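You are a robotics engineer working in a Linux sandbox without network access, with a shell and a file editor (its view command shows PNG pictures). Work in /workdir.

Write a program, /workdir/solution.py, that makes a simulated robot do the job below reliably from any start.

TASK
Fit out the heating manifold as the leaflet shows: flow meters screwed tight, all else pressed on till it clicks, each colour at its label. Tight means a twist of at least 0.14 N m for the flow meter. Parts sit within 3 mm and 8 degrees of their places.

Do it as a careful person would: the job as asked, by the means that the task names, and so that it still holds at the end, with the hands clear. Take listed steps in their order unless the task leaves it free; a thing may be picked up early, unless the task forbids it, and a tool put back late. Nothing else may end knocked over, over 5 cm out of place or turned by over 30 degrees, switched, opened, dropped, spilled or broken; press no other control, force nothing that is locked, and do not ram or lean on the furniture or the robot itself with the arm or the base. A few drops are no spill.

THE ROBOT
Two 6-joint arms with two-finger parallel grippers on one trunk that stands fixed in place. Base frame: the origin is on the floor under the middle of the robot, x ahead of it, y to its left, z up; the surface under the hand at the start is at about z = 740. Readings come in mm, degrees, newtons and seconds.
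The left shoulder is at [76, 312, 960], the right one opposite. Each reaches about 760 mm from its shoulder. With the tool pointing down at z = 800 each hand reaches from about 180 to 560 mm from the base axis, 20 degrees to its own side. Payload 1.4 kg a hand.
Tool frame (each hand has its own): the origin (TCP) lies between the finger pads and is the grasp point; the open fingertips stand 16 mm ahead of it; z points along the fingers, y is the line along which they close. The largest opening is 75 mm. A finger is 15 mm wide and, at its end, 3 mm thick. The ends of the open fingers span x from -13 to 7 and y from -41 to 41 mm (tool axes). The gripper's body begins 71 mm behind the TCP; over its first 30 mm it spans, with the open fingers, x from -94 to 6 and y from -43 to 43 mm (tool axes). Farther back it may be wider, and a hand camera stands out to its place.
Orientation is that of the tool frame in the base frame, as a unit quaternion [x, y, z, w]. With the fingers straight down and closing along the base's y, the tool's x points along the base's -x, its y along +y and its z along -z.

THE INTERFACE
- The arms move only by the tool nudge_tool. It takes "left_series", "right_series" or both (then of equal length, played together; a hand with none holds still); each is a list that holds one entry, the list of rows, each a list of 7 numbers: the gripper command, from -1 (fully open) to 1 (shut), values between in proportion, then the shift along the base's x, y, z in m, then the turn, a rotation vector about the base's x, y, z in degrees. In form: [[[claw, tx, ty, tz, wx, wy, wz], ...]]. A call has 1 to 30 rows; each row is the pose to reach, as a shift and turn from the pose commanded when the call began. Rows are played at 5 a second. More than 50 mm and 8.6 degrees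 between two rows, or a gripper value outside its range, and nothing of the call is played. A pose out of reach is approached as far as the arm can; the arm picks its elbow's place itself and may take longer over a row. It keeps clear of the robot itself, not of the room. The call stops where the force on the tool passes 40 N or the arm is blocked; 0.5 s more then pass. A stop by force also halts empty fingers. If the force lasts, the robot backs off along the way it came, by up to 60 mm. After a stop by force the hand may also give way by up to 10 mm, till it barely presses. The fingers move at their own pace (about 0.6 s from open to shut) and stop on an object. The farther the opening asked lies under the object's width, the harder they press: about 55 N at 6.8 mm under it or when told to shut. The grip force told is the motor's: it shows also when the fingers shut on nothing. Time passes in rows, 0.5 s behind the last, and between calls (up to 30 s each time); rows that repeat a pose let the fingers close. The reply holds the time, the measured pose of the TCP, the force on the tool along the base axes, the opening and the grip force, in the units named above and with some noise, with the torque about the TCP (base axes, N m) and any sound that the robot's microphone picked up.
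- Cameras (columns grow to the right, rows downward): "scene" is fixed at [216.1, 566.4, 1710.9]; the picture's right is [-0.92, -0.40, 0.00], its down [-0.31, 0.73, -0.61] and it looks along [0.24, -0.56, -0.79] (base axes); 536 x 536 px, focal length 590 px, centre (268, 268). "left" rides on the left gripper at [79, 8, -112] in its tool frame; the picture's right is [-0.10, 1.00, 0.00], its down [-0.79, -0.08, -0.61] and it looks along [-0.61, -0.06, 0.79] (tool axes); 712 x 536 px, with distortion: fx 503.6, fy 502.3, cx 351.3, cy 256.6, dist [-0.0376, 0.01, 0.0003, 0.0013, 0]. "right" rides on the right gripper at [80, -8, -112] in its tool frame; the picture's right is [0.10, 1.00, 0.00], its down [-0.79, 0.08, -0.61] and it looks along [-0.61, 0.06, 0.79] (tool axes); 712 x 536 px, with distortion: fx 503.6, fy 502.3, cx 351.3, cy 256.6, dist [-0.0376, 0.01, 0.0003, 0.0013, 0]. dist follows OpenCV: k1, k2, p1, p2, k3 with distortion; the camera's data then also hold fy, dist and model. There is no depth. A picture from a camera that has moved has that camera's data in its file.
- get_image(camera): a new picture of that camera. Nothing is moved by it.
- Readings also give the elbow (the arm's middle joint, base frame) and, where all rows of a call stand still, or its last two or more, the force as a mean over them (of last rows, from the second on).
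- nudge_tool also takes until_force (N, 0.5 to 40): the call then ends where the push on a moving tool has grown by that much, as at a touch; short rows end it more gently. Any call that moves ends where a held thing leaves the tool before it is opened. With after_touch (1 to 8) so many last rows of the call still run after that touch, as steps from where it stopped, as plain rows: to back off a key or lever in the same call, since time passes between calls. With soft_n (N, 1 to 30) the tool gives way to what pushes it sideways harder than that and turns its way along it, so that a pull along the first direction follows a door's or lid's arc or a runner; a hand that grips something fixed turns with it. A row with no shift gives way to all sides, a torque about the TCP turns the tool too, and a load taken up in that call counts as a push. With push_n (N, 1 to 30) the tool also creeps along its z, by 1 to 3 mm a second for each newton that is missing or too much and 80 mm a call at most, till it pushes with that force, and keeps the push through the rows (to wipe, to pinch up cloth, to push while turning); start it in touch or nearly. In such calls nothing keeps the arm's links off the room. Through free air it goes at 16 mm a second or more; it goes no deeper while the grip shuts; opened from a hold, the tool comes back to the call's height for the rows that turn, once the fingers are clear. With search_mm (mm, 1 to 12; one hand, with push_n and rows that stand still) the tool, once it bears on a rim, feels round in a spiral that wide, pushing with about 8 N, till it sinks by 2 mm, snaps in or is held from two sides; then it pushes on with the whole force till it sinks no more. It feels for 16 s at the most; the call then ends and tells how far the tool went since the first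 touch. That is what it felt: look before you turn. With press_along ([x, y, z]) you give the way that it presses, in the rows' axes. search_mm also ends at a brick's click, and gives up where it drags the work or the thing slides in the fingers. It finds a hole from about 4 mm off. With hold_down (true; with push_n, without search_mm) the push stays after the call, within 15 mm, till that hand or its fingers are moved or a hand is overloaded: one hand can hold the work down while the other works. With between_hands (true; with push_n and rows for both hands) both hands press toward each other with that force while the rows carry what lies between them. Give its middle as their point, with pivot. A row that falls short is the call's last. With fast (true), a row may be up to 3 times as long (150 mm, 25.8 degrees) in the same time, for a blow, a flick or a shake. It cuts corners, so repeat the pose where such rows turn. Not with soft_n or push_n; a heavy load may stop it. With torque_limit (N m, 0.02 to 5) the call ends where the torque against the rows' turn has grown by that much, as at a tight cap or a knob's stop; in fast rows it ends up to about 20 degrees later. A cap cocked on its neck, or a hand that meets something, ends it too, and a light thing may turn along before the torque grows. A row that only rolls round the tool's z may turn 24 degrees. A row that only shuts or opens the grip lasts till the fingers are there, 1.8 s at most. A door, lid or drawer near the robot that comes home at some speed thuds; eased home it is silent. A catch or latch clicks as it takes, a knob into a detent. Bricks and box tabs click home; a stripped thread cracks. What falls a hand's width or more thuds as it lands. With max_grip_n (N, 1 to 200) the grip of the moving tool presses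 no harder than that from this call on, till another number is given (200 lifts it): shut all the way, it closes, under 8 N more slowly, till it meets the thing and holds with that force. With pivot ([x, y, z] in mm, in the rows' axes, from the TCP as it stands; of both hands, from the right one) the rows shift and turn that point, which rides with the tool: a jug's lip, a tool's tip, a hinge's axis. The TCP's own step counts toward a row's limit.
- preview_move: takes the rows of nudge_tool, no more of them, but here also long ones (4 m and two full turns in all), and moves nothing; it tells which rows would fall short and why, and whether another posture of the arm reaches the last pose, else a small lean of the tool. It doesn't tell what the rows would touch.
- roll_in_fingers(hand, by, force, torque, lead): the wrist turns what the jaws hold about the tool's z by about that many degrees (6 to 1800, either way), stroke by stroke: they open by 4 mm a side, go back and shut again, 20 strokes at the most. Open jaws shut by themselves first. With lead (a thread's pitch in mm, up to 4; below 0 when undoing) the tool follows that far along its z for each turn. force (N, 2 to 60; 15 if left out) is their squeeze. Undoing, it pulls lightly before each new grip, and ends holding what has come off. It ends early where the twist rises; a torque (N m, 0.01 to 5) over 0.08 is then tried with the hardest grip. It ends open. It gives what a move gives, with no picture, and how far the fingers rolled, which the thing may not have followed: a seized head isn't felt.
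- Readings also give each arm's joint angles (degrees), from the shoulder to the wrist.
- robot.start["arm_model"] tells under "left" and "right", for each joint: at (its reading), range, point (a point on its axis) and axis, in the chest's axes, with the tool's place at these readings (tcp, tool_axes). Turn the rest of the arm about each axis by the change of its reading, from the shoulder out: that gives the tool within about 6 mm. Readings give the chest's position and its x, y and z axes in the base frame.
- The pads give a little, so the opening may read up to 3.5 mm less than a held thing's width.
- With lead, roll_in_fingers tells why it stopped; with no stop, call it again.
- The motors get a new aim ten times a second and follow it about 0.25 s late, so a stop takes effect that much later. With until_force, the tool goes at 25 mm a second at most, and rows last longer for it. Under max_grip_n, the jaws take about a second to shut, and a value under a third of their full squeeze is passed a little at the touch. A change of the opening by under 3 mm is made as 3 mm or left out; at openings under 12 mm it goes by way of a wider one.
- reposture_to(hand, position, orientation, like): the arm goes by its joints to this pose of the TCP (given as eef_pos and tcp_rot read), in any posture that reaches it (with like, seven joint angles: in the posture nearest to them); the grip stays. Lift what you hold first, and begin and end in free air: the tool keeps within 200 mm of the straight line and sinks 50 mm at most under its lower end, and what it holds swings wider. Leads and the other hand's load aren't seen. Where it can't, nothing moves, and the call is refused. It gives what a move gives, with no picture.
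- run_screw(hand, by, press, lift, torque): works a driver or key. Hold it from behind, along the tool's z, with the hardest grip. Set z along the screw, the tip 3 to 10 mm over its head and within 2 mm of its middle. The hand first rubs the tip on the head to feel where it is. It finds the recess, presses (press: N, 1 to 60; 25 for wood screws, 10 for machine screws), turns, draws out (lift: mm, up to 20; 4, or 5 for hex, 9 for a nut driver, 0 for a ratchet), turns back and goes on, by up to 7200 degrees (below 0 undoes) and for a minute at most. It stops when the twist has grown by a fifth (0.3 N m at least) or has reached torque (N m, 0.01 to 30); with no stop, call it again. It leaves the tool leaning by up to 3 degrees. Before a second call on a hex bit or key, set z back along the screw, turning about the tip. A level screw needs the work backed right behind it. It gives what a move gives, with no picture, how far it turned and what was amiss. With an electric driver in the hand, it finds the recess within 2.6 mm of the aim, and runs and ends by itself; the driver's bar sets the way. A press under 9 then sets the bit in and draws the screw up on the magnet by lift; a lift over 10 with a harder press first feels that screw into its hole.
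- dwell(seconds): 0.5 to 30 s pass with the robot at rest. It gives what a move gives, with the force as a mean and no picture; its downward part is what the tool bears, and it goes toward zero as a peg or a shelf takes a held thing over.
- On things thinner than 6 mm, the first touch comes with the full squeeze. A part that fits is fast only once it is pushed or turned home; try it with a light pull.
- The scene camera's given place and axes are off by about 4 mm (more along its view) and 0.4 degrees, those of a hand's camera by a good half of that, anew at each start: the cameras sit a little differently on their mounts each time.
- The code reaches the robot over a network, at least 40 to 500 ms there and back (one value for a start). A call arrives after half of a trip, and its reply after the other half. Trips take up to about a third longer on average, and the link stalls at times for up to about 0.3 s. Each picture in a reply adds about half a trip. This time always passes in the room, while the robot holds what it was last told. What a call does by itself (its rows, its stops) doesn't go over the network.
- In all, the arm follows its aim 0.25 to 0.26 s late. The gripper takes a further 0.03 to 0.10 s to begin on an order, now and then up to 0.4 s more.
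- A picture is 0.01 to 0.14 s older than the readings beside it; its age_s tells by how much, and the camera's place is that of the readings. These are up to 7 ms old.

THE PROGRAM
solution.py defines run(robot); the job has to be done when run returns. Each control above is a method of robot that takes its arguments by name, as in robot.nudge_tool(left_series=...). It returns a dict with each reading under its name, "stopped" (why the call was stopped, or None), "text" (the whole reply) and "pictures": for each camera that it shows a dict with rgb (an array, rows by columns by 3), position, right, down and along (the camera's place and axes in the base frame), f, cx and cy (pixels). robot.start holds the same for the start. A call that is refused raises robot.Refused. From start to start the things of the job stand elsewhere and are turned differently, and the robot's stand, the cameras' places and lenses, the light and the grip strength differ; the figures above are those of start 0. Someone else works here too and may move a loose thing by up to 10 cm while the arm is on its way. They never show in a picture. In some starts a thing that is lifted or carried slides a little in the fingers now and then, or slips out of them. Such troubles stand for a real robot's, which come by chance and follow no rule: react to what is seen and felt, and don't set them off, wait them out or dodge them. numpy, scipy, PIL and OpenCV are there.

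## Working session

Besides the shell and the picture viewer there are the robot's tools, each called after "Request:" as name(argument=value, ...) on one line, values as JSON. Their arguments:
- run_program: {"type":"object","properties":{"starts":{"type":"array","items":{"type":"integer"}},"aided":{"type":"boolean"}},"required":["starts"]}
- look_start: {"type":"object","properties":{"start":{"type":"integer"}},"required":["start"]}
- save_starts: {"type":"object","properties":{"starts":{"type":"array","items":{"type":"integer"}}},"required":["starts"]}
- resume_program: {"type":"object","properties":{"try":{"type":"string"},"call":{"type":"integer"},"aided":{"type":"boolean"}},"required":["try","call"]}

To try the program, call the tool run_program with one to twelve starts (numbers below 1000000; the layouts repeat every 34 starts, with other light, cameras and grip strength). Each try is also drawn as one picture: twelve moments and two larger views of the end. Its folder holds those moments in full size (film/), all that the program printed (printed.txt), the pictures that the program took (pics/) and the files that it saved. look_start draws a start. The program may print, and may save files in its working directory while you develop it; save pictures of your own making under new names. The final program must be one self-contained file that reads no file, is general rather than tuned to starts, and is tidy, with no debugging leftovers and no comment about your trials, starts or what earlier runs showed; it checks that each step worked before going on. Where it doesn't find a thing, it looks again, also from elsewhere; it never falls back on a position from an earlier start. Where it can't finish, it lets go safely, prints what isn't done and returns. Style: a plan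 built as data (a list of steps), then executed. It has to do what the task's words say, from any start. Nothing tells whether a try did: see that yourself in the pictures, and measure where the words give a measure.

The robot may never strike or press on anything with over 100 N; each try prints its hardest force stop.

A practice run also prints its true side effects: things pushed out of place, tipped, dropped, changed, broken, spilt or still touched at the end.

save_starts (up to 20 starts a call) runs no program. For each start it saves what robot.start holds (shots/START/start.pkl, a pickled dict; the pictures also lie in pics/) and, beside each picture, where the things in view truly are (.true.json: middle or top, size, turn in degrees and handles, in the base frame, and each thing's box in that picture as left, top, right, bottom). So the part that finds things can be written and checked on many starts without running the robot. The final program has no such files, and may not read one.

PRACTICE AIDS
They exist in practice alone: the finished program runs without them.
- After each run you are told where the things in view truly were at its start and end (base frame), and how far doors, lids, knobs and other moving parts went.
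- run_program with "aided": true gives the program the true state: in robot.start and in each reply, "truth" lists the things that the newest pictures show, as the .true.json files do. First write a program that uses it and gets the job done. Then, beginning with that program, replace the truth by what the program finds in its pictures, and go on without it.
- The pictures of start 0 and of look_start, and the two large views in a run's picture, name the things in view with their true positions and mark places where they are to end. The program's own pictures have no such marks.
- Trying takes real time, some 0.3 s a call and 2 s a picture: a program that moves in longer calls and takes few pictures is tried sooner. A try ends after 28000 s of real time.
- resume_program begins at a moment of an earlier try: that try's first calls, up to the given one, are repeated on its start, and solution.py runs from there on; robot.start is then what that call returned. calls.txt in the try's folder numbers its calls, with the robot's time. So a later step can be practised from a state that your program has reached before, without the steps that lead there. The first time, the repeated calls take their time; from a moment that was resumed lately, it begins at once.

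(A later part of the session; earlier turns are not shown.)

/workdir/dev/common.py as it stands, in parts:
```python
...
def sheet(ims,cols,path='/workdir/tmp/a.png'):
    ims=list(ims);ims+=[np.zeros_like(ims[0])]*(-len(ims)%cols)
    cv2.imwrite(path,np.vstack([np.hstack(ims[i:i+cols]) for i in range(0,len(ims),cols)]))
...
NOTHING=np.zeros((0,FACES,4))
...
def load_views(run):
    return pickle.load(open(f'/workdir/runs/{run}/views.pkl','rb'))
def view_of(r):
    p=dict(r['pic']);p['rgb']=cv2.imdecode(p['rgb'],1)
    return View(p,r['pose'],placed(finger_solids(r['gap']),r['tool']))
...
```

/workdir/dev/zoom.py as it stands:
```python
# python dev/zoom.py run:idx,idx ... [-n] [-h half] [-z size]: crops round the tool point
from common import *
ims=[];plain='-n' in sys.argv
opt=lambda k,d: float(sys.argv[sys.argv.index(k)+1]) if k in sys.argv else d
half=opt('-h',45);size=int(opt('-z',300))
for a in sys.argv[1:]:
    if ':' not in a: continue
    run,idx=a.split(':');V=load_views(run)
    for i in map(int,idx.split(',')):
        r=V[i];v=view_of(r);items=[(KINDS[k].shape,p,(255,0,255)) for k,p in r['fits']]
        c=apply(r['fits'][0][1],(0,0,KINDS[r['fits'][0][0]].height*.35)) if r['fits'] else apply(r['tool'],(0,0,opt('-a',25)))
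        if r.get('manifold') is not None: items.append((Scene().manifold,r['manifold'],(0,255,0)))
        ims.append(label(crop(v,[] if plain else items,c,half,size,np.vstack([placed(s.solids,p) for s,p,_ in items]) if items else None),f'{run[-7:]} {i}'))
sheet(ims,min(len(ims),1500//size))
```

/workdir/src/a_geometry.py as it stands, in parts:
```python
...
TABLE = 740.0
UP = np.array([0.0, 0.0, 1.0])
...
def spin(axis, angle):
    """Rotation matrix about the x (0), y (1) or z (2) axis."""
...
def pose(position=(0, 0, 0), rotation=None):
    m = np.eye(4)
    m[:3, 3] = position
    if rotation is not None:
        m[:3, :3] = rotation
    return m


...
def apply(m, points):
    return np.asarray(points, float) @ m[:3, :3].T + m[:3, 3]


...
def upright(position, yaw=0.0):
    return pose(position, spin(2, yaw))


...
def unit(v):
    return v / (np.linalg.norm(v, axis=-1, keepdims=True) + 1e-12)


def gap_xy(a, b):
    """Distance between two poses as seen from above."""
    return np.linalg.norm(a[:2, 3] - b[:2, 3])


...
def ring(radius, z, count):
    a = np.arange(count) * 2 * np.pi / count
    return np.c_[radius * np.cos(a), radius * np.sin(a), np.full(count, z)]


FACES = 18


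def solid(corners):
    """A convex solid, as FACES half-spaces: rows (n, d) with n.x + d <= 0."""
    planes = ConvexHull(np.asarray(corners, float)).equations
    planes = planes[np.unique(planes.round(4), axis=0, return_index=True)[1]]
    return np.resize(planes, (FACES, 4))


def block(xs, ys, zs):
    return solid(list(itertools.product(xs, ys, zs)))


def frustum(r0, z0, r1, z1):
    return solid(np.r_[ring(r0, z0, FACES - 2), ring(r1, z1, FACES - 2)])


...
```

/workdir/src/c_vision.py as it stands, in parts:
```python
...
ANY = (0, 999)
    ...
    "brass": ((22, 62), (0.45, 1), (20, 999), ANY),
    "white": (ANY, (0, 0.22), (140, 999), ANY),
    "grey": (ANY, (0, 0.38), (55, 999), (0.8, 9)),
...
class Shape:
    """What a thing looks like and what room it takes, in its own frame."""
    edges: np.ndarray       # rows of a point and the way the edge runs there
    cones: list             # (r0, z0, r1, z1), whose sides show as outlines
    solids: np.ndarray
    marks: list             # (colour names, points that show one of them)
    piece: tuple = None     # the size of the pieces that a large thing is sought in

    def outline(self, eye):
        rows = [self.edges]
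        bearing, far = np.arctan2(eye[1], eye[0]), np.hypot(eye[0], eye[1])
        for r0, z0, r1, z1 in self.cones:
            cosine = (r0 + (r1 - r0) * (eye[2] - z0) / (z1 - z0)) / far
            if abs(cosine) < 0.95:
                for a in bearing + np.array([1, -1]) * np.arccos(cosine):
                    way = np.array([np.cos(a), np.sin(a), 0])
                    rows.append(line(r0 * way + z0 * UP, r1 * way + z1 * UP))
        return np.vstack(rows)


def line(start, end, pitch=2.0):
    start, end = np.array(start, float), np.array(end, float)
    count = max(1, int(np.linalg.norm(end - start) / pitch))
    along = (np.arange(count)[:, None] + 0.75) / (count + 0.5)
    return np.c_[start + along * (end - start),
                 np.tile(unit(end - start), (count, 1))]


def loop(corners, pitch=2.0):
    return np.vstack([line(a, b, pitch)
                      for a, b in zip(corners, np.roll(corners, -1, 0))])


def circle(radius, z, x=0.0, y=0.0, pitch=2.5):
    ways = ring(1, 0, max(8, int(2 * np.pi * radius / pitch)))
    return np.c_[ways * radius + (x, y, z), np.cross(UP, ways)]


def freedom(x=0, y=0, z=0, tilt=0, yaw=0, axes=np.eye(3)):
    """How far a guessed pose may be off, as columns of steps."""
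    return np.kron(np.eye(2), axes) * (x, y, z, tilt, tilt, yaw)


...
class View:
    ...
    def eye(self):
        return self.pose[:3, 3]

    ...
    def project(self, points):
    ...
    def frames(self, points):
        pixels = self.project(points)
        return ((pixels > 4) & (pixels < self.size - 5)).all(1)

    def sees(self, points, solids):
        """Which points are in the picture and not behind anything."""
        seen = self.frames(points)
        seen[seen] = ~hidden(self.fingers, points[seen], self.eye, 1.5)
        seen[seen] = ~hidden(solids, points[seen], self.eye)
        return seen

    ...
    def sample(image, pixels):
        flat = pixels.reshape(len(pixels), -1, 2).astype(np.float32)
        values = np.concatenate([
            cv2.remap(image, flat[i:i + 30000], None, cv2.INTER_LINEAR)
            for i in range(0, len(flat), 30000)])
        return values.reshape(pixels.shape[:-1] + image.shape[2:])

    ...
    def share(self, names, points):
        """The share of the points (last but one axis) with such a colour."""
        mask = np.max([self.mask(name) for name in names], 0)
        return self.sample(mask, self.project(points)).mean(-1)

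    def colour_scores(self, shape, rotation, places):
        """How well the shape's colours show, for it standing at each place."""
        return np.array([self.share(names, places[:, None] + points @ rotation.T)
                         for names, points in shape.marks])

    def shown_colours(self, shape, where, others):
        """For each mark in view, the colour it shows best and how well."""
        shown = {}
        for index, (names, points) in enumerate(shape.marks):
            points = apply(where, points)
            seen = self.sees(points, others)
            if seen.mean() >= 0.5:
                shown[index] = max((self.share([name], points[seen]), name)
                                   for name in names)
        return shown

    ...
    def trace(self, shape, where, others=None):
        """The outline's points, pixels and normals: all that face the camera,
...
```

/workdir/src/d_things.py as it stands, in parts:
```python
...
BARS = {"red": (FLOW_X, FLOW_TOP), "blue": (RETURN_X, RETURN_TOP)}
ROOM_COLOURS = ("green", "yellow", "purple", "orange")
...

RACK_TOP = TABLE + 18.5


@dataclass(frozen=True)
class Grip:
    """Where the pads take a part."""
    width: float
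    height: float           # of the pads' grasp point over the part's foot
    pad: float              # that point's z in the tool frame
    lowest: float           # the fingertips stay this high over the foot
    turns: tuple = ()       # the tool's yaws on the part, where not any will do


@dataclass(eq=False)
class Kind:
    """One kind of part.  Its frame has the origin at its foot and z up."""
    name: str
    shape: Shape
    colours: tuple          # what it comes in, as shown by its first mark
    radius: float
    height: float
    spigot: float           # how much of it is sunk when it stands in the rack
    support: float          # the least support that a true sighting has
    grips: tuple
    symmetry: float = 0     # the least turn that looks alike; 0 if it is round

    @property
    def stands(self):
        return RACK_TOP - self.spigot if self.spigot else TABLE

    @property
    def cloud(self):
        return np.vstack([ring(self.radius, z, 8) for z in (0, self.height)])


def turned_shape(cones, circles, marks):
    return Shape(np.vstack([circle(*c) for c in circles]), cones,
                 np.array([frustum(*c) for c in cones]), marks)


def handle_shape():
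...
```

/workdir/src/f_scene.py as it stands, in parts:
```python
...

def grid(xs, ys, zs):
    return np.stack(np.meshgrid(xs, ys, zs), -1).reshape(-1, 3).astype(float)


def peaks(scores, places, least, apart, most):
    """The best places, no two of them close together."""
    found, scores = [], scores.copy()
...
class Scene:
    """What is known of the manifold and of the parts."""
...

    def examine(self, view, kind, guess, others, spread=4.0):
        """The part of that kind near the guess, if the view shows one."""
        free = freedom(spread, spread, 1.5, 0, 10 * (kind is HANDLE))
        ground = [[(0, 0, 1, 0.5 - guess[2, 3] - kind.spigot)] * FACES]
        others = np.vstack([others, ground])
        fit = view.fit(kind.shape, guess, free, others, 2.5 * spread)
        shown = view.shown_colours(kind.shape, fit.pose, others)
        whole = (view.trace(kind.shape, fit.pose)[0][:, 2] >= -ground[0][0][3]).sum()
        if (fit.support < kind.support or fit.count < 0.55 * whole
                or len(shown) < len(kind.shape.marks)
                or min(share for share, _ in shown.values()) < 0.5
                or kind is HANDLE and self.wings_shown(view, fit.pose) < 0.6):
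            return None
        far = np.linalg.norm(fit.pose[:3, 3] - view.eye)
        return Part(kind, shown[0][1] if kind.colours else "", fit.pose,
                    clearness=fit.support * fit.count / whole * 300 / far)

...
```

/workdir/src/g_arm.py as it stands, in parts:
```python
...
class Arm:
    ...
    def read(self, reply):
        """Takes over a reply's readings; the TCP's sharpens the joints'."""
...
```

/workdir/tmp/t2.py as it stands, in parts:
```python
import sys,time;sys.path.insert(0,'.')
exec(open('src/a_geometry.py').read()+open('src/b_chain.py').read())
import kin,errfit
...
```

View /workdir/tmp/a.png

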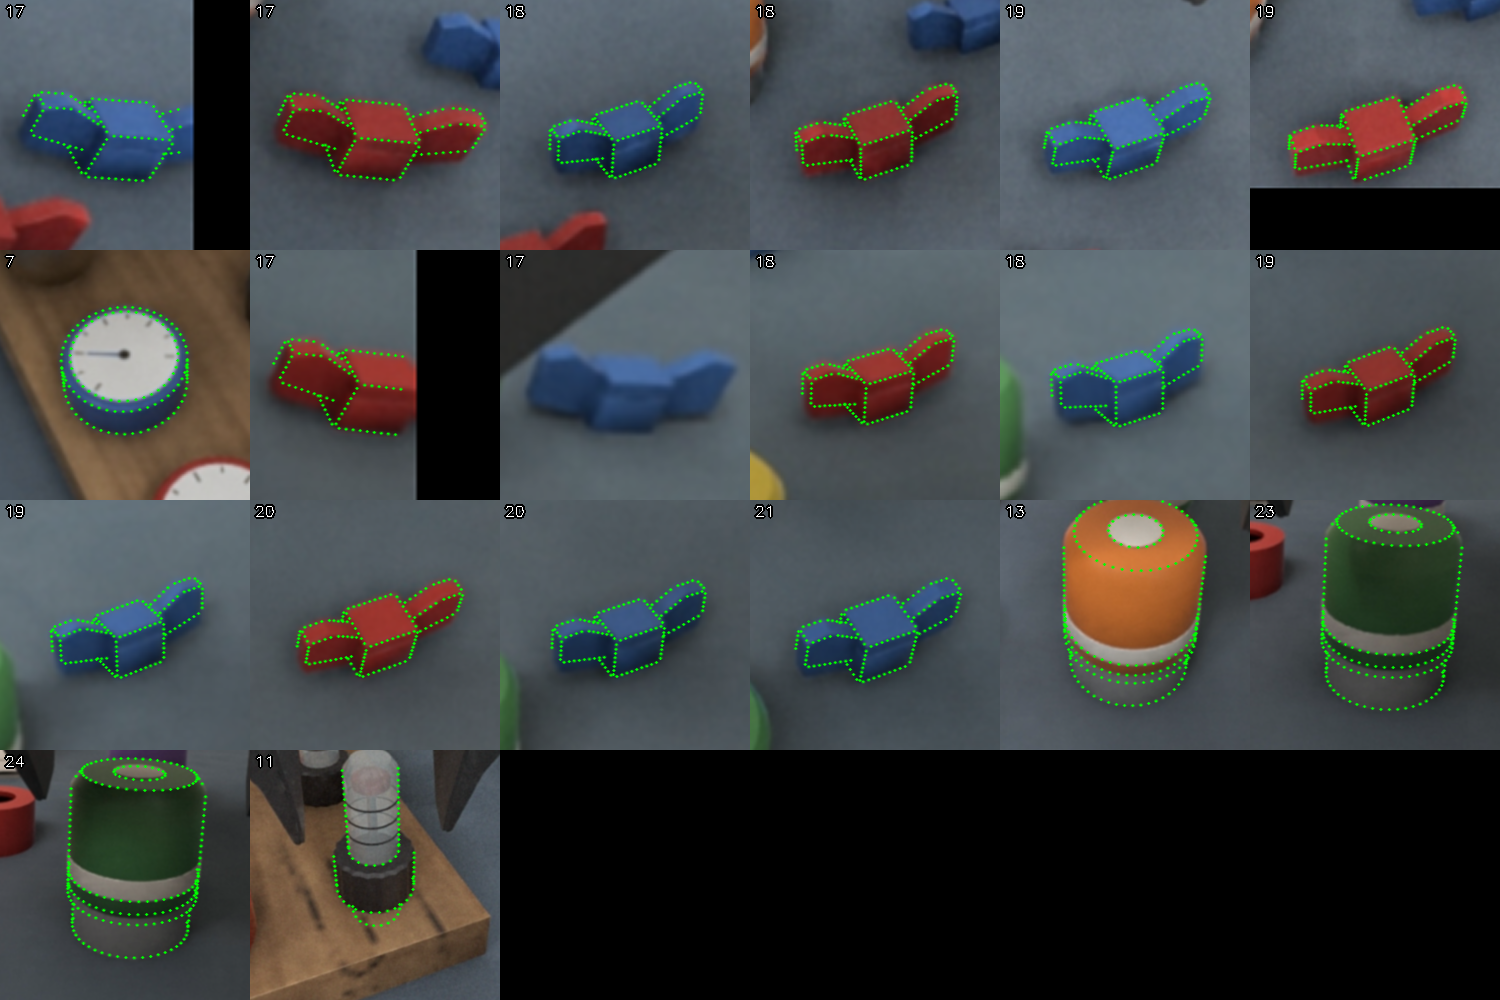

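```bash
cd /workdir && python dev/zoom.py 013_start1:14,17,19,21,22,27 013_start0:47,50,54,55 013_start2:24,27,29,30 014_start2:15 -h 40 -z 300
```

```text
(no output)
```

View /workdir/tmp/a.png

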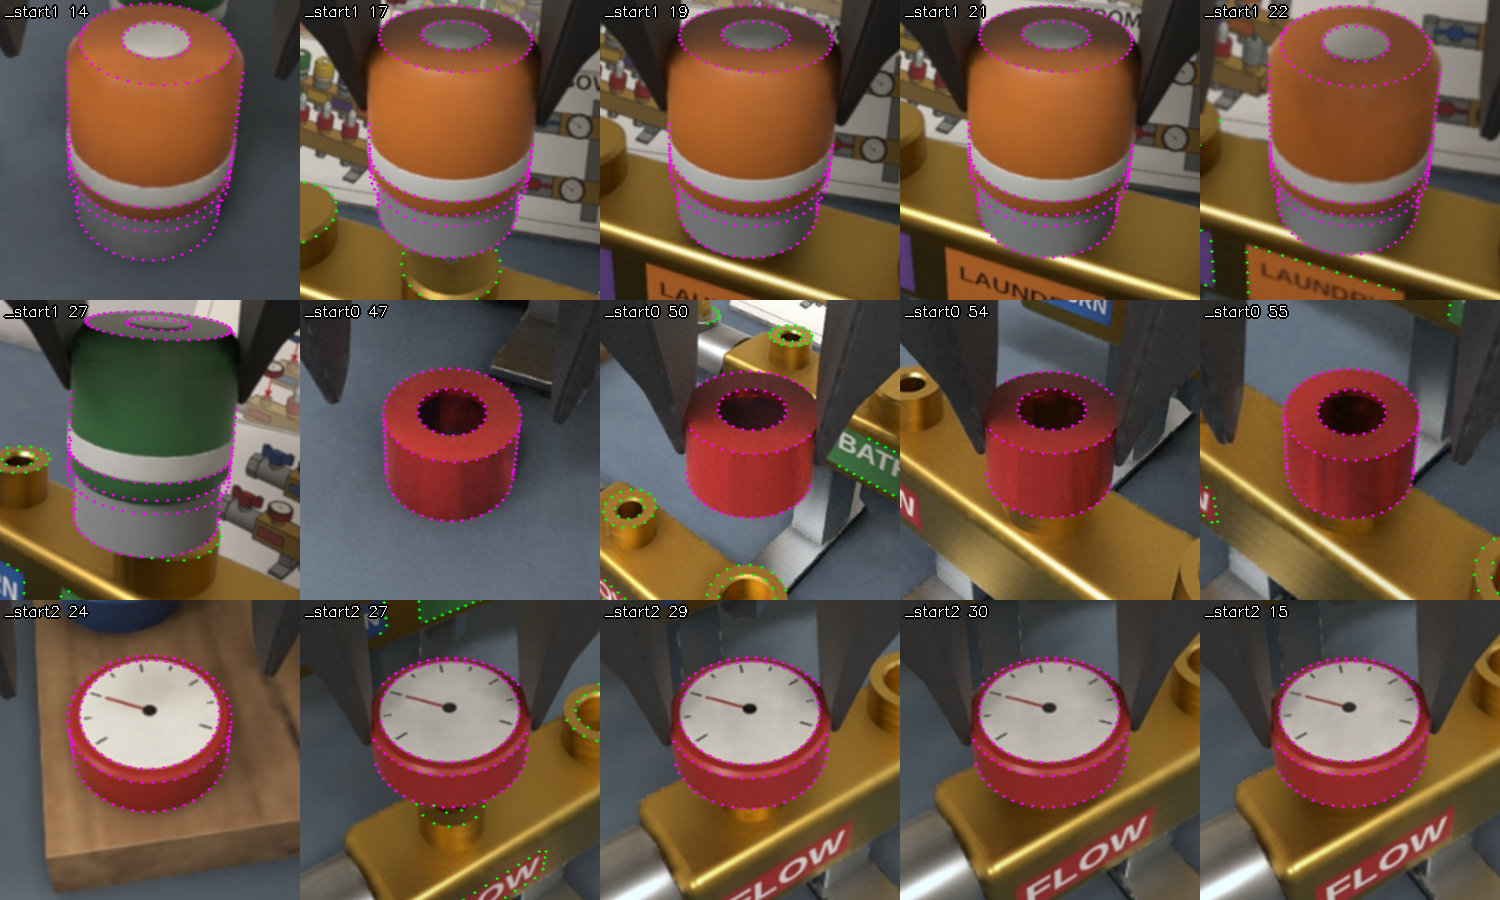

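```bash
cd /workdir && python - <<'E'
def sub(f,a,b):
    s=open(f).read();assert s.count(a)==1,(f,a,s.count(a));open(f,'w').write(s.replace(a,b))
V='src/c_vision.py'
sub(V,'''"white": (ANY, (0, 0.22), (140, 999), ANY),''','''"white": (ANY, (0, 0.22), (80, 999), (0.95, 9)),''')
sub(V,'''    marks: list             # (colour names, points that show one of them)
''','''    marks: list             # (colour names, points that show one of them)
''')
sub(V,'''        return np.vstack(rows)


def line(''','''        return np.vstack(rows)

    def spots(self, rotation, places, eye):
        """Each mark's names, and its points for the thing at each place.
        The marks of a round thing are turned so that their x faces the eye."""
        axes = rotation.T
        if self.cones:
            side = unit(np.cross(axes[2], eye - places))
            axes = np.stack(np.broadcast_arrays(np.cross(side, axes[2]), side, axes[2]), 1)
        return [(names, places[:, None] + points @ axes) for names, points in self.marks]


def arcs(*rings):
    """Points on the near side of rings, each given as (radius, z)."""
    return np.vstack([ring(radius, z, 12)[[-2, -1, 0, 1, 2]] for radius, z in rings])


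def line(''')
sub(V,'''        return np.array([self.share(names, places[:, None] + points @ rotation.T)
                         for names, points in shape.marks])''','''        return np.array([self.share(*mark)
                         for mark in shape.spots(rotation, places, self.eye)])''')
sub(V,'''        for index, (names, points) in enumerate(shape.marks):
            points = apply(where, points)
''','''        marks = shape.spots(where[:3, :3], where[None, :3, 3], self.eye)
        for index, (names, (points,)) in enumerate(marks):
''')
s=open('src/d_things.py').read()
s=s[:s.index('RACK_TOP = TABLE')]+'''RACK_TOP = TABLE + 18.5


@dataclass(frozen=True)
class Grip:
    """Where the pads take a part."""
    width: float
    height: float           # of the pads' grasp point over the part's foot
    pad: float              # that point's z in the tool frame
    lowest: float           # the fingertips stay this high over the foot
    turns: tuple = ()       # the tool's yaws on the part, where not any will do
    worth: float = 0.0      # below 0 for a grip that is second best


@dataclass(eq=False)
class Kind:
    """One kind of part.  Its frame has the origin at its foot and z up."""
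    name: str
    shape: Shape
    grips: tuple
    radius: float
    height: float
    support: float          # the least support that a true sighting has
    rim: float              # how high over its seat it can first catch
    bite: float             # how high over its seat it rests once it is in
    spigot: float = 0.0     # how much of it is sunk when it stands in the rack
    colours: tuple = ()     # what it comes in, as shown by its first mark
    symmetry: float = 0.0   # the least turn that looks alike; 0 if it is round

    @property
    def cloud(self):
        return np.vstack([ring(self.radius, z, 8) for z in (0, self.height)])


def turned_shape(cones, circles, marks):
    return Shape(np.vstack([circle(*c) for c in circles]), cones,
                 np.array([frustum(*c) for c in cones]), marks)


def handle_shape():
    hub = [(-7.3, -9.2), (7.3, -9.2), (7.3, 9.2), (-7.3, 9.2)]
    wing = [(9.2, 6.1), (27.5, 11.1), (27.5, 22), (18.7, 22), (9.2, 16.2)]
    edges = [loop([(x, y, z) for x, y in hub]) for z in (0, 16.9)]
    edges += [line((x, y, 0), (x, y, 16.9)) for x, y in hub]
    solids = [block((-7.3, 7.3), (-9.2, 9.2), (0, 16.9))]
    for side in (1, -1):
        faces = [[(x, side * y, z) for y, z in wing] for x in (-3, 3)]
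        edges += [line(a, b) for face in faces for a, b in zip(face, face[1:])]
        edges.append(line(faces[0][2], faces[1][2]))
        solids.append(solid(faces[0] + faces[1]))
    spots = np.r_[grid((-5, 5), (-7, 7), (2, 15)), grid(0, (-25, -17, 17, 25), (12, 19))]
    return Shape(np.vstack(edges), [], np.array(solids), [(tuple(BARS), spots)])


METER = Kind(
    "flow meter",
    turned_shape(
        [(7, 0, 7, 11.5), (12.7, 11.5, 12.7, 27.2), (7.9, 27.2, 7.9, 58)],
        [(7, 0), (12.6, 11.7), (7.9, 27.4)],
        [(("black",), arcs((11.5, 16), (11.5, 23), (10.5, 27))),
         (("pink",), ring(3, 52, 6))]),
    (Grip(25, 21, 9, 15),), 12.7, 60, 0.42, rim=11, bite=5, spigot=11.5)
COLLAR = Kind(
    "lock collar",
    turned_shape(
        [(17, 0.3, 17, 21.2)], [(17, 0.3), (17, 21.2), (8.5, 21.2)],
        [(("red",), np.r_[ring(13.5, 21, 10), arcs((15.5, 5))])]),
    (Grip(33, 13, 8, 3),), 17, 21, 0.55, rim=51, bite=2)
HEAD = Kind(
    "valve head",
    turned_shape(
        [(19.1, 0, 19.1, 13), (20.9, 15.3, 20.9, 47.6), (20.9, 47.6, 17.9, 51.7)],
        [(19.1, 0), (20.9, 15.3), (20.9, 19.4), (20.9, 25.3), (17.9, 51.7), (8, 51.7)],
        [(ROOM_COLOURS, arcs((19.5, 33), (19.5, 42), (13, 52))),
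         (("white",), ring(4, 52, 6))]),
    (Grip(41.5, 38, 5, 20), Grip(41.5, 42, 9, 20)), 21, 52, 0.4, rim=13, bite=6,
    colours=ROOM_COLOURS)
GAUGE = Kind(
    "thermometer",
    turned_shape(
        [(4.5, 0, 4.5, 11.8), (20, 11.8, 20, 23.8)],
        [(4.5, 0), (20, 11.8), (20, 23.8), (17.1, 25)],
        [(tuple(BARS), arcs((19.5, 16), (19.5, 21))), (("white",), ring(10, 25, 10))]),
    (Grip(39.5, 20, 10, 13),), 20, 25, 0.55, rim=11.5, bite=6, spigot=11.8,
    colours=tuple(BARS), symmetry=360)
HANDLE = Kind(
    "wing handle", handle_shape(),
    (Grip(14.5, 11, 10, 2.5, (90, -90)), Grip(55, 17, 9, 4, (0, 180), -8)),
    28, 23, 0.38, rim=12, bite=6, colours=tuple(BARS), symmetry=180)
VENT = Kind(
    "air vent",
    turned_shape(
        [(7, 0, 7, 11.7), (15.9, 11.7, 15.9, 45.2), (15.9, 45.2, 12.9, 49.2),
         (4.8, 49.2, 4.8, 56.4)],
        [(7, 0), (15.9, 11.7), (12.9, 49.2), (4.8, 49.2), (4.8, 56.4)],
        [(("grey",), np.r_[ring(10.5, 49, 10), arcs((14.5, 38))]),
         (("black",), ring(2, 54, 5))]),
    (Grip(31.5, 33, 4, 14), Grip(31.5, 39, 9, 14)), 16, 57, 0.42, rim=11.5, bite=6,
    spigot=11.7)
'''
open('src/d_things.py','w').write(s)
sub('src/f_scene.py','''def grid(xs, ys, zs):
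    return np.stack(np.meshgrid(xs, ys, zs), -1).reshape(-1, 3).astype(float)


''','')
sub('src/a_geometry.py','''FACES = 18
''','''def grid(xs, ys, zs):
    return np.stack(np.meshgrid(xs, ys, zs), -1).reshape(-1, 3).astype(float)


FACES = 18
''')
E
cat > dev/t1.py <<'E'
from common import *
# dial ticks: darkness round the dial, in the part's frame (true yaw known)
rows=[]
for run,i,yaw,col in (('013_start2',24,6,'red'),('013_start2',23,6,'red'),('010_start31',7,5,'blue'),('010_start0',8,10,'blue')):
    r=load_views(run)[i];v=view_of(r);p=r['fits'][0][1] if r['fits'] else [s.pose for s in [Scene().examine(v,GAUGE,pose((*({'010_start31':(-124,375),'010_start0':(-62,406.5)}[run]),746.7)),NOTHING,4)]][0]
    p=upright(p[:3,3],yaw);a=np.radians(np.arange(0,360,.5));R=np.arange(4,18,.1)
    P=np.stack([R[:,None]*np.cos(a),R[:,None]*np.sin(a),np.full((len(R),len(a)),25)],-1)
    im=v.sample(v.rgb,v.project(apply(p,P)));rows.append(im.astype(np.uint8)[...,::-1].copy())
    d=im[95:115].mean((0,2));d=cv2.GaussianBlur(d[None],(0,0),3)[0];print([k/2 for k in range(1,719) if d[k]<d[k-1] and d[k]<d[k+1] and d[k]<np.median(d)-12])
sheet(rows,2)
E
python - <<'E'
s=open('/workdir/src/f_scene.py').read()
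s=s[:s.index('    def examine(')]+'''    def examine(self, view, kind, guess, others, spread=4.0, known=False):
        """The part of that kind near the guess, if the view shows one.
        Of a known part only the main colour has to show."""
        free = freedom(spread, spread, 1.5, 0, 10 * (kind is HANDLE))
        level = RACK_TOP if in_rack(guess) else TABLE
        others = np.vstack([others, [[(0, 0, 1, 0.5 - level)] * FACES]])
        fit = view.fit(kind.shape, guess, free, others, 2.5 * spread)
        shown = view.shown_colours(kind.shape, fit.pose, others)
        whole = (view.trace(kind.shape, fit.pose)[0][:, 2] >= level - 0.5).sum()
        marks = range(1 if known else len(kind.shape.marks))
        if (fit.support < kind.support or fit.count < (0.4 if known else 0.55) * whole
                or any(shown.get(i, (0,))[0] < 0.5 + 0.3 * (kind is HANDLE) for i in marks)):
            return None
        where = self.read_dial(view, fit.pose) if kind is GAUGE else fit.pose
        far = np.linalg.norm(where[:3, 3] - view.eye)
        return Part(kind, shown[0][1] if kind.colours else "", where,
                    clearness=fit.support * fit.count / whole * 300 / far)

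    @staticmethod
    def read_dial(view, where):
        """A thermometer's pose, turned so that its scale reads from the -x side."""
        def brightness(angles):
            spots = [spin(2, a) @ (r, 0, 25) for a in angles for r in (13.7, 14.7)]
            return view.sample(view.tones[2], view.project(apply(where, spots))).mean()

        ticks = np.linspace(-135, 135, 9)
        turn = max(range(0, 360, 2),
                   key=lambda a: brightness(a + ticks + 17) - brightness(a + ticks))
        return where @ upright((0, 0, 0), turn)

    def sightings(self, view):
        """The parts that the view shows standing on the table or in the rack."""
        others = self.solids(*[p for p in self.parts if p.state == "loose"])
        near = self.PLACES + (TABLE + 25) * UP
        near = self.PLACES[(np.linalg.norm(near - view.eye, axis=1) < 560)
                           & view.frames(near)]
        found = []
        for kind in self.KINDS if len(near) else ():
            levels = [RACK_TOP - kind.spigot if kind.spigot else TABLE]
            yaws = range(0, 180, 12) if kind is HANDLE else [0]
            for level in levels:
                places = near + level * UP
                places = places[view.share(kind.shape.marks[0][0], places[:, None] + (
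                    kind.shape.marks[0][1][:1] * UP + grid((-8, 0, 8), (-8, 0, 8), 0))) > 0.05]
                if not len(places):
                    continue
                scores = np.array([view.colour_scores(kind.shape, spin(2, yaw), places).min(0)
                                   for yaw in yaws])
                places, scores = np.c_[places, scores.argmax(0)], scores.max(0)
                likely = scores > 0.55
                scores[likely] *= view.sees(places[likely, :3] + kind.height * UP, others)
                for *place, turn in peaks(scores, places, 0.55, 0.8 * kind.radius, 14):
                    found.append(self.examine(view, kind, upright(place, yaws[int(turn)]), others))
        kept = []
        for part in sorted(filter(None, found), key=lambda p: -p.clearness):
            if all(gap_xy(part.pose, other.pose) > 24 for other in kept):
                kept.append(part)
        return kept

    def take_stock(self, view):
        """Brings the list of loose parts up to date with the view."""
        seen = self.sightings(view)
        for new in seen:
            near = [p for p in self.parts if p.state == "loose"
                    and gap_xy(p.pose, new.pose) < 24]
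            same = [p for p in near if str(p) == str(new)]
            if same and (new.clearness > 0.8 * same[0].clearness):
                same[0].pose, same[0].clearness = new.pose, new.clearness
            elif all(p.clearness < new.clearness for p in near) and not same:
                self.parts = [p for p in self.parts if p not in near] + [new]
        return seen
'''
s=s.replace('''@dataclass(eq=False)
class Part:''','''def in_rack(where):
    return where[2, 3] > TABLE + 3.5


@dataclass(eq=False)
class Part:''')
open('/workdir/src/f_scene.py','w').write(s)
E
python dev/t1.py
```

```text
[30.5, 60.0, 90.0, 120.0, 240.5, 270.5, 300.5, 310.0, 330.5]
[30.5, 60.5, 90.0, 120.0, 240.5, 270.5, 300.5, 330.5]
[30.5, 60.5, 89.5, 120.0, 240.0, 270.0, 300.0, 330.0]
[30.0, 59.5, 89.0, 119.0, 239.5, 269.5, 299.5, 329.5]
```

View /workdir/tmp/a.png

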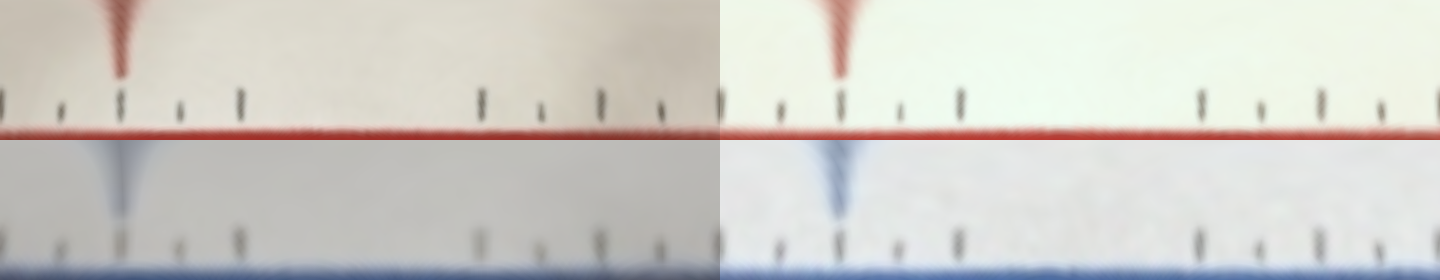

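```bash
cd /workdir && ls && cat mk.sh && wc -l src/*.py *.py && cat src/a_geometry.py src/b_chain.py
```

```text
anchor.py
ba.py
build.sh
dev
dev.txt
errfit.py
errfit2.py
exp1.py
fitman.py
kin.py
layouts.py
mk.sh
montage.py
ortho.py
pics
runs
sfm.py
shots
solution.py
src
start0
tmp
#!/bin/bash
cd /workdir
if [ $# -eq 0 ]; then cat src/*.py | grep -v '^ *say(' > solution.py; else cat src/*.py "${@/#/dev/}" > solution.py; fi
python -c "
import ast;ast.parse(open('solution.py').read())"; python -m pyflakes solution.py 2>/dev/null | grep -i undefined
   163 src/a_geometry.py
    77 src/b_chain.py
   273 src/c_vision.py
   189 src/d_things.py
    75 src/e_calibration.py
   183 src/f_scene.py
   168 src/g_arm.py
   127 src/h_planning.py
    61 src/i_worker.py
    39 anchor.py
    36 ba.py
    34 errfit.py
    36 errfit2.py
    45 exp1.py
    64 fitman.py
    70 kin.py
    18 layouts.py
    13 montage.py
    25 ortho.py
    55 sfm.py
  1429 solution.py
  3180 total
"""Fits out the heating manifold as its leaflet shows.

Lengths are in mm, angles in degrees, forces in N and torques in N m.  A pose
is a 4 x 4 matrix.  The "world" is the base frame as the hand cameras find it.
"""
import itertools
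from dataclasses import dataclass, field
from functools import lru_cache

import cv2
import numpy as np
from scipy.optimize import least_squares, linear_sum_assignment
from scipy.spatial import ConvexHull
from scipy.spatial.transform import Rotation

TABLE = 740.0
UP = np.array([0.0, 0.0, 1.0])


class Trouble(Exception):
    """Something did not go as planned."""


# ---------------------------------------------------------------- geometry

def spin(axis, angle):
    """Rotation matrix about the x (0), y (1) or z (2) axis."""
    c, s = np.cos(np.radians(angle)), np.sin(np.radians(angle))
    i, j = (axis + 1) % 3, (axis + 2) % 3
    m = np.eye(3)
    m[i, i], m[i, j], m[j, i], m[j, j] = c, -s, s, c
    return m


def pose(position=(0, 0, 0), rotation=None):
    m = np.eye(4)
    m[:3, 3] = position
    if rotation is not None:
        m[:3, :3] = rotation
    return m


def inverse(m):
    return pose(-m[:3, :3].T @ m[:3, 3], m[:3, :3].T)


def apply(m, points):
    return np.asarray(points, float) @ m[:3, :3].T + m[:3, 3]


def shifted(m, shift):
    return pose(m[:3, 3] + shift, m[:3, :3])


def raised(m, height):
    return shifted(m, height * UP)


def turn_matrix(turn):
    return cv2.Rodrigues(np.radians(np.asarray(turn, float)))[0]


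def turn_vector(rotation):
    return Rotation.from_matrix(rotation).as_rotvec(degrees=True)


def moved(m, step):
    """The pose shifted by step[:3] and turned about its origin by step[3:]."""
    return pose(m[:3, 3] + step[:3], turn_matrix(step[3:6]) @ m[:3, :3])


def step_between(a, b):
    """The step for which moved(a, step) is b."""
    return np.r_[b[:3, 3] - a[:3, 3], turn_vector(b[:3, :3] @ a[:3, :3].T)]


def upright(position, yaw=0.0):
    return pose(position, spin(2, yaw))


def yaw_of(m):
    return np.degrees(np.arctan2(m[1, 0], m[0, 0]))


def tilt_of(m):
    return np.degrees(np.arccos(np.clip(m[2, 2], -1, 1)))


def wrap(angle, period=360.0):
    return (angle + period / 2) % period - period / 2


def unit(v):
    return v / (np.linalg.norm(v, axis=-1, keepdims=True) + 1e-12)


def gap_xy(a, b):
    """Distance between two poses as seen from above."""
    return np.linalg.norm(a[:2, 3] - b[:2, 3])


def hand_axes(yaw, lean):
    """Tool axes: fingers down, closing level, tips leaning ahead along yaw."""
    return spin(2, yaw) @ spin(1, 180 - lean)


def ring(radius, z, count):
    a = np.arange(count) * 2 * np.pi / count
    return np.c_[radius * np.cos(a), radius * np.sin(a), np.full(count, z)]


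def grid(xs, ys, zs):
    return np.stack(np.meshgrid(xs, ys, zs), -1).reshape(-1, 3).astype(float)


FACES = 18


def solid(corners):
    """A convex solid, as FACES half-spaces: rows (n, d) with n.x + d <= 0."""
    planes = ConvexHull(np.asarray(corners, float)).equations
    planes = planes[np.unique(planes.round(4), axis=0, return_index=True)[1]]
    return np.resize(planes, (FACES, 4))


def block(xs, ys, zs):
    return solid(list(itertools.product(xs, ys, zs)))


def frustum(r0, z0, r1, z1):
    return solid(np.r_[ring(r0, z0, FACES - 2), ring(r1, z1, FACES - 2)])


def placed(solids, m):
    return np.asarray(solids) @ inverse(m)


def heights_over(solids, points):
    """Signed distance of each point from each face: solids x faces x points."""
    return solids[..., :3] @ points.T + solids[..., 3:]


def clearance(solids, points):
    """About the least distance between the points and the solids."""
    middle = points.mean(0, keepdims=True)
    reach = np.linalg.norm(points - middle, axis=1).max()
    near = solids[heights_over(solids, middle).max(1)[:, 0] < reach + 30]
    return heights_over(near, points).max(1).min(initial=30.0)


def hidden(solids, points, eye, swell=-0.3):
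    """Which points lie behind one of the solids, as seen from the eye."""
    if not len(points):
        return np.zeros(0, bool)
    there = heights_over(solids, eye[None]) - swell
    box = np.array(list(itertools.product(*zip(points.min(0), points.max(0)))))
    between = ~((there > 0) & (heights_over(solids, box) > swell)).all(2).any(1)
    here, there = heights_over(solids[between], points) - swell, there[between]
    crossing = here / (here - there + 1e-9)
    enter = np.where(here > 0, np.where(there > 0, 2.0, crossing), 0.0).max(1)
    leave = np.where((there > 0) & (here <= 0), crossing, 1.0).min(1)
    return (enter < leave).any(0)



# -------------------------------------------------------------- kinematics

class Chain:
    """One arm as it is drawn.  Joint vectors hold its six real joints."""

    LOW = np.array([-148.0, -88, 14, -88, 2, -118])
    HIGH = np.array([173.0, 118, 175, 88, 178, 118])
    LINKS = np.array([(20, 0, 0), (0, 0, 264), (-60, 0, 245), (0, 0, 74),
                      (0, 0, 0), (44, 0, 166.3)])
    AXES = (2, 1, 1, 1, 0, 2)
    ZERO = np.array([0, 0, 0, 0, 90, 0])
    STIFFNESS = np.radians([80, 80, 80, 10, 10, 10])    # N m per degree

    def __init__(self, side):
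        hand = 1 if side == "left" else -1
        self.root = np.array([60.0, 300 * hand, 960])
        self.sense = np.array([-hand, 1, 1, 1, -hand, -hand])

    def forward(self, q):
        """The tool's pose, and the place and the axis of each joint."""
        point, axes = self.root, np.eye(3)
        places, hinges = np.zeros((6, 3)), np.zeros((6, 3))
        for j, angle in enumerate((q - self.ZERO) * self.sense):
            places[j], hinges[j] = point, axes[:, self.AXES[j]] * self.sense[j]
            axes = axes @ spin(self.AXES[j], angle)
            point = point + axes @ self.LINKS[j]
        return pose(point, axes), places, hinges

    def tool(self, q):
        return self.forward(q)[0]

    def jacobian(self, q, point=(0, 0, 0)):
        """The step of a point of the tool for one degree of each joint."""
        tool, places, hinges = self.forward(q)
        levers = apply(tool, point) - places
        return np.vstack([np.radians(np.cross(hinges, levers)).T, hinges.T])

    def joints(self, tool):
        """The joint angles for a tool pose, or None if it is out of reach."""
        x, y, z = tool[:3, 3] - tool[:3, :3] @ self.LINKS[5] - self.root
        bearing = np.degrees(np.arctan2(y, x))
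        m = spin(2, -bearing) @ tool[:3, :3]
        pitch = np.arctan2(m[0, 2], m[2, 2]) % (2 * np.pi)
        upper, wrist = self.LINKS[1, 2], self.LINKS[3, 2]
        fore = np.linalg.norm(self.LINKS[2])
        out = np.hypot(x, y) - self.LINKS[0, 0] - wrist * np.sin(pitch)
        up = z - wrist * np.cos(pitch)
        cosine = (out**2 + up**2 - upper**2 - fore**2) / (2 * upper * fore)
        if abs(cosine) > 1:
            return None
        bend = np.arccos(cosine)
        shoulder = np.arctan2(out, up) - np.arctan2(
            fore * np.sin(bend), upper + fore * cosine)
        elbow = bend + np.arctan2(-self.LINKS[2, 0], self.LINKS[2, 2])
        q = self.ZERO + self.sense * np.degrees([
            np.radians(bearing), shoulder, elbow, pitch - shoulder - elbow,
            -np.arcsin(np.clip(m[1, 2], -1, 1)), np.arctan2(m[1, 0], m[1, 1])])
        return q if (q >= self.LOW).all() and (q <= self.HIGH).all() else None

    def weight_torques(self, q):
        """What the arm's own weight asks of each joint, roughly."""
        tool, places, hinges = self.forward(q)
        masses = [(1.4, (places[1] + places[2]) / 2, 1),
                  (1.0, (places[2] + places[3]) / 2, 2), (0.45, places[3], 2),
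                  (0.4, places[4], 3),
                  (0.8, places[4] + tool[:3, :3] @ (10, 0, 60), 5)]
        moments = sum(kg * (centre - places) * (np.arange(6) <= last)[:, None]
                      for kg, centre, last in masses)
        torques = (hinges * np.cross(moments, -0.00981 * UP)).sum(1)
        return torques * (1, 1, 1, 1, 2, 1)

    def slack(self, q):
        """How far the joints are from their limits and a stretched elbow."""
        return min((q - self.LOW - (0, 0, 10, 0, 0, 0)).min(),
                   (self.HIGH - q).min())
```

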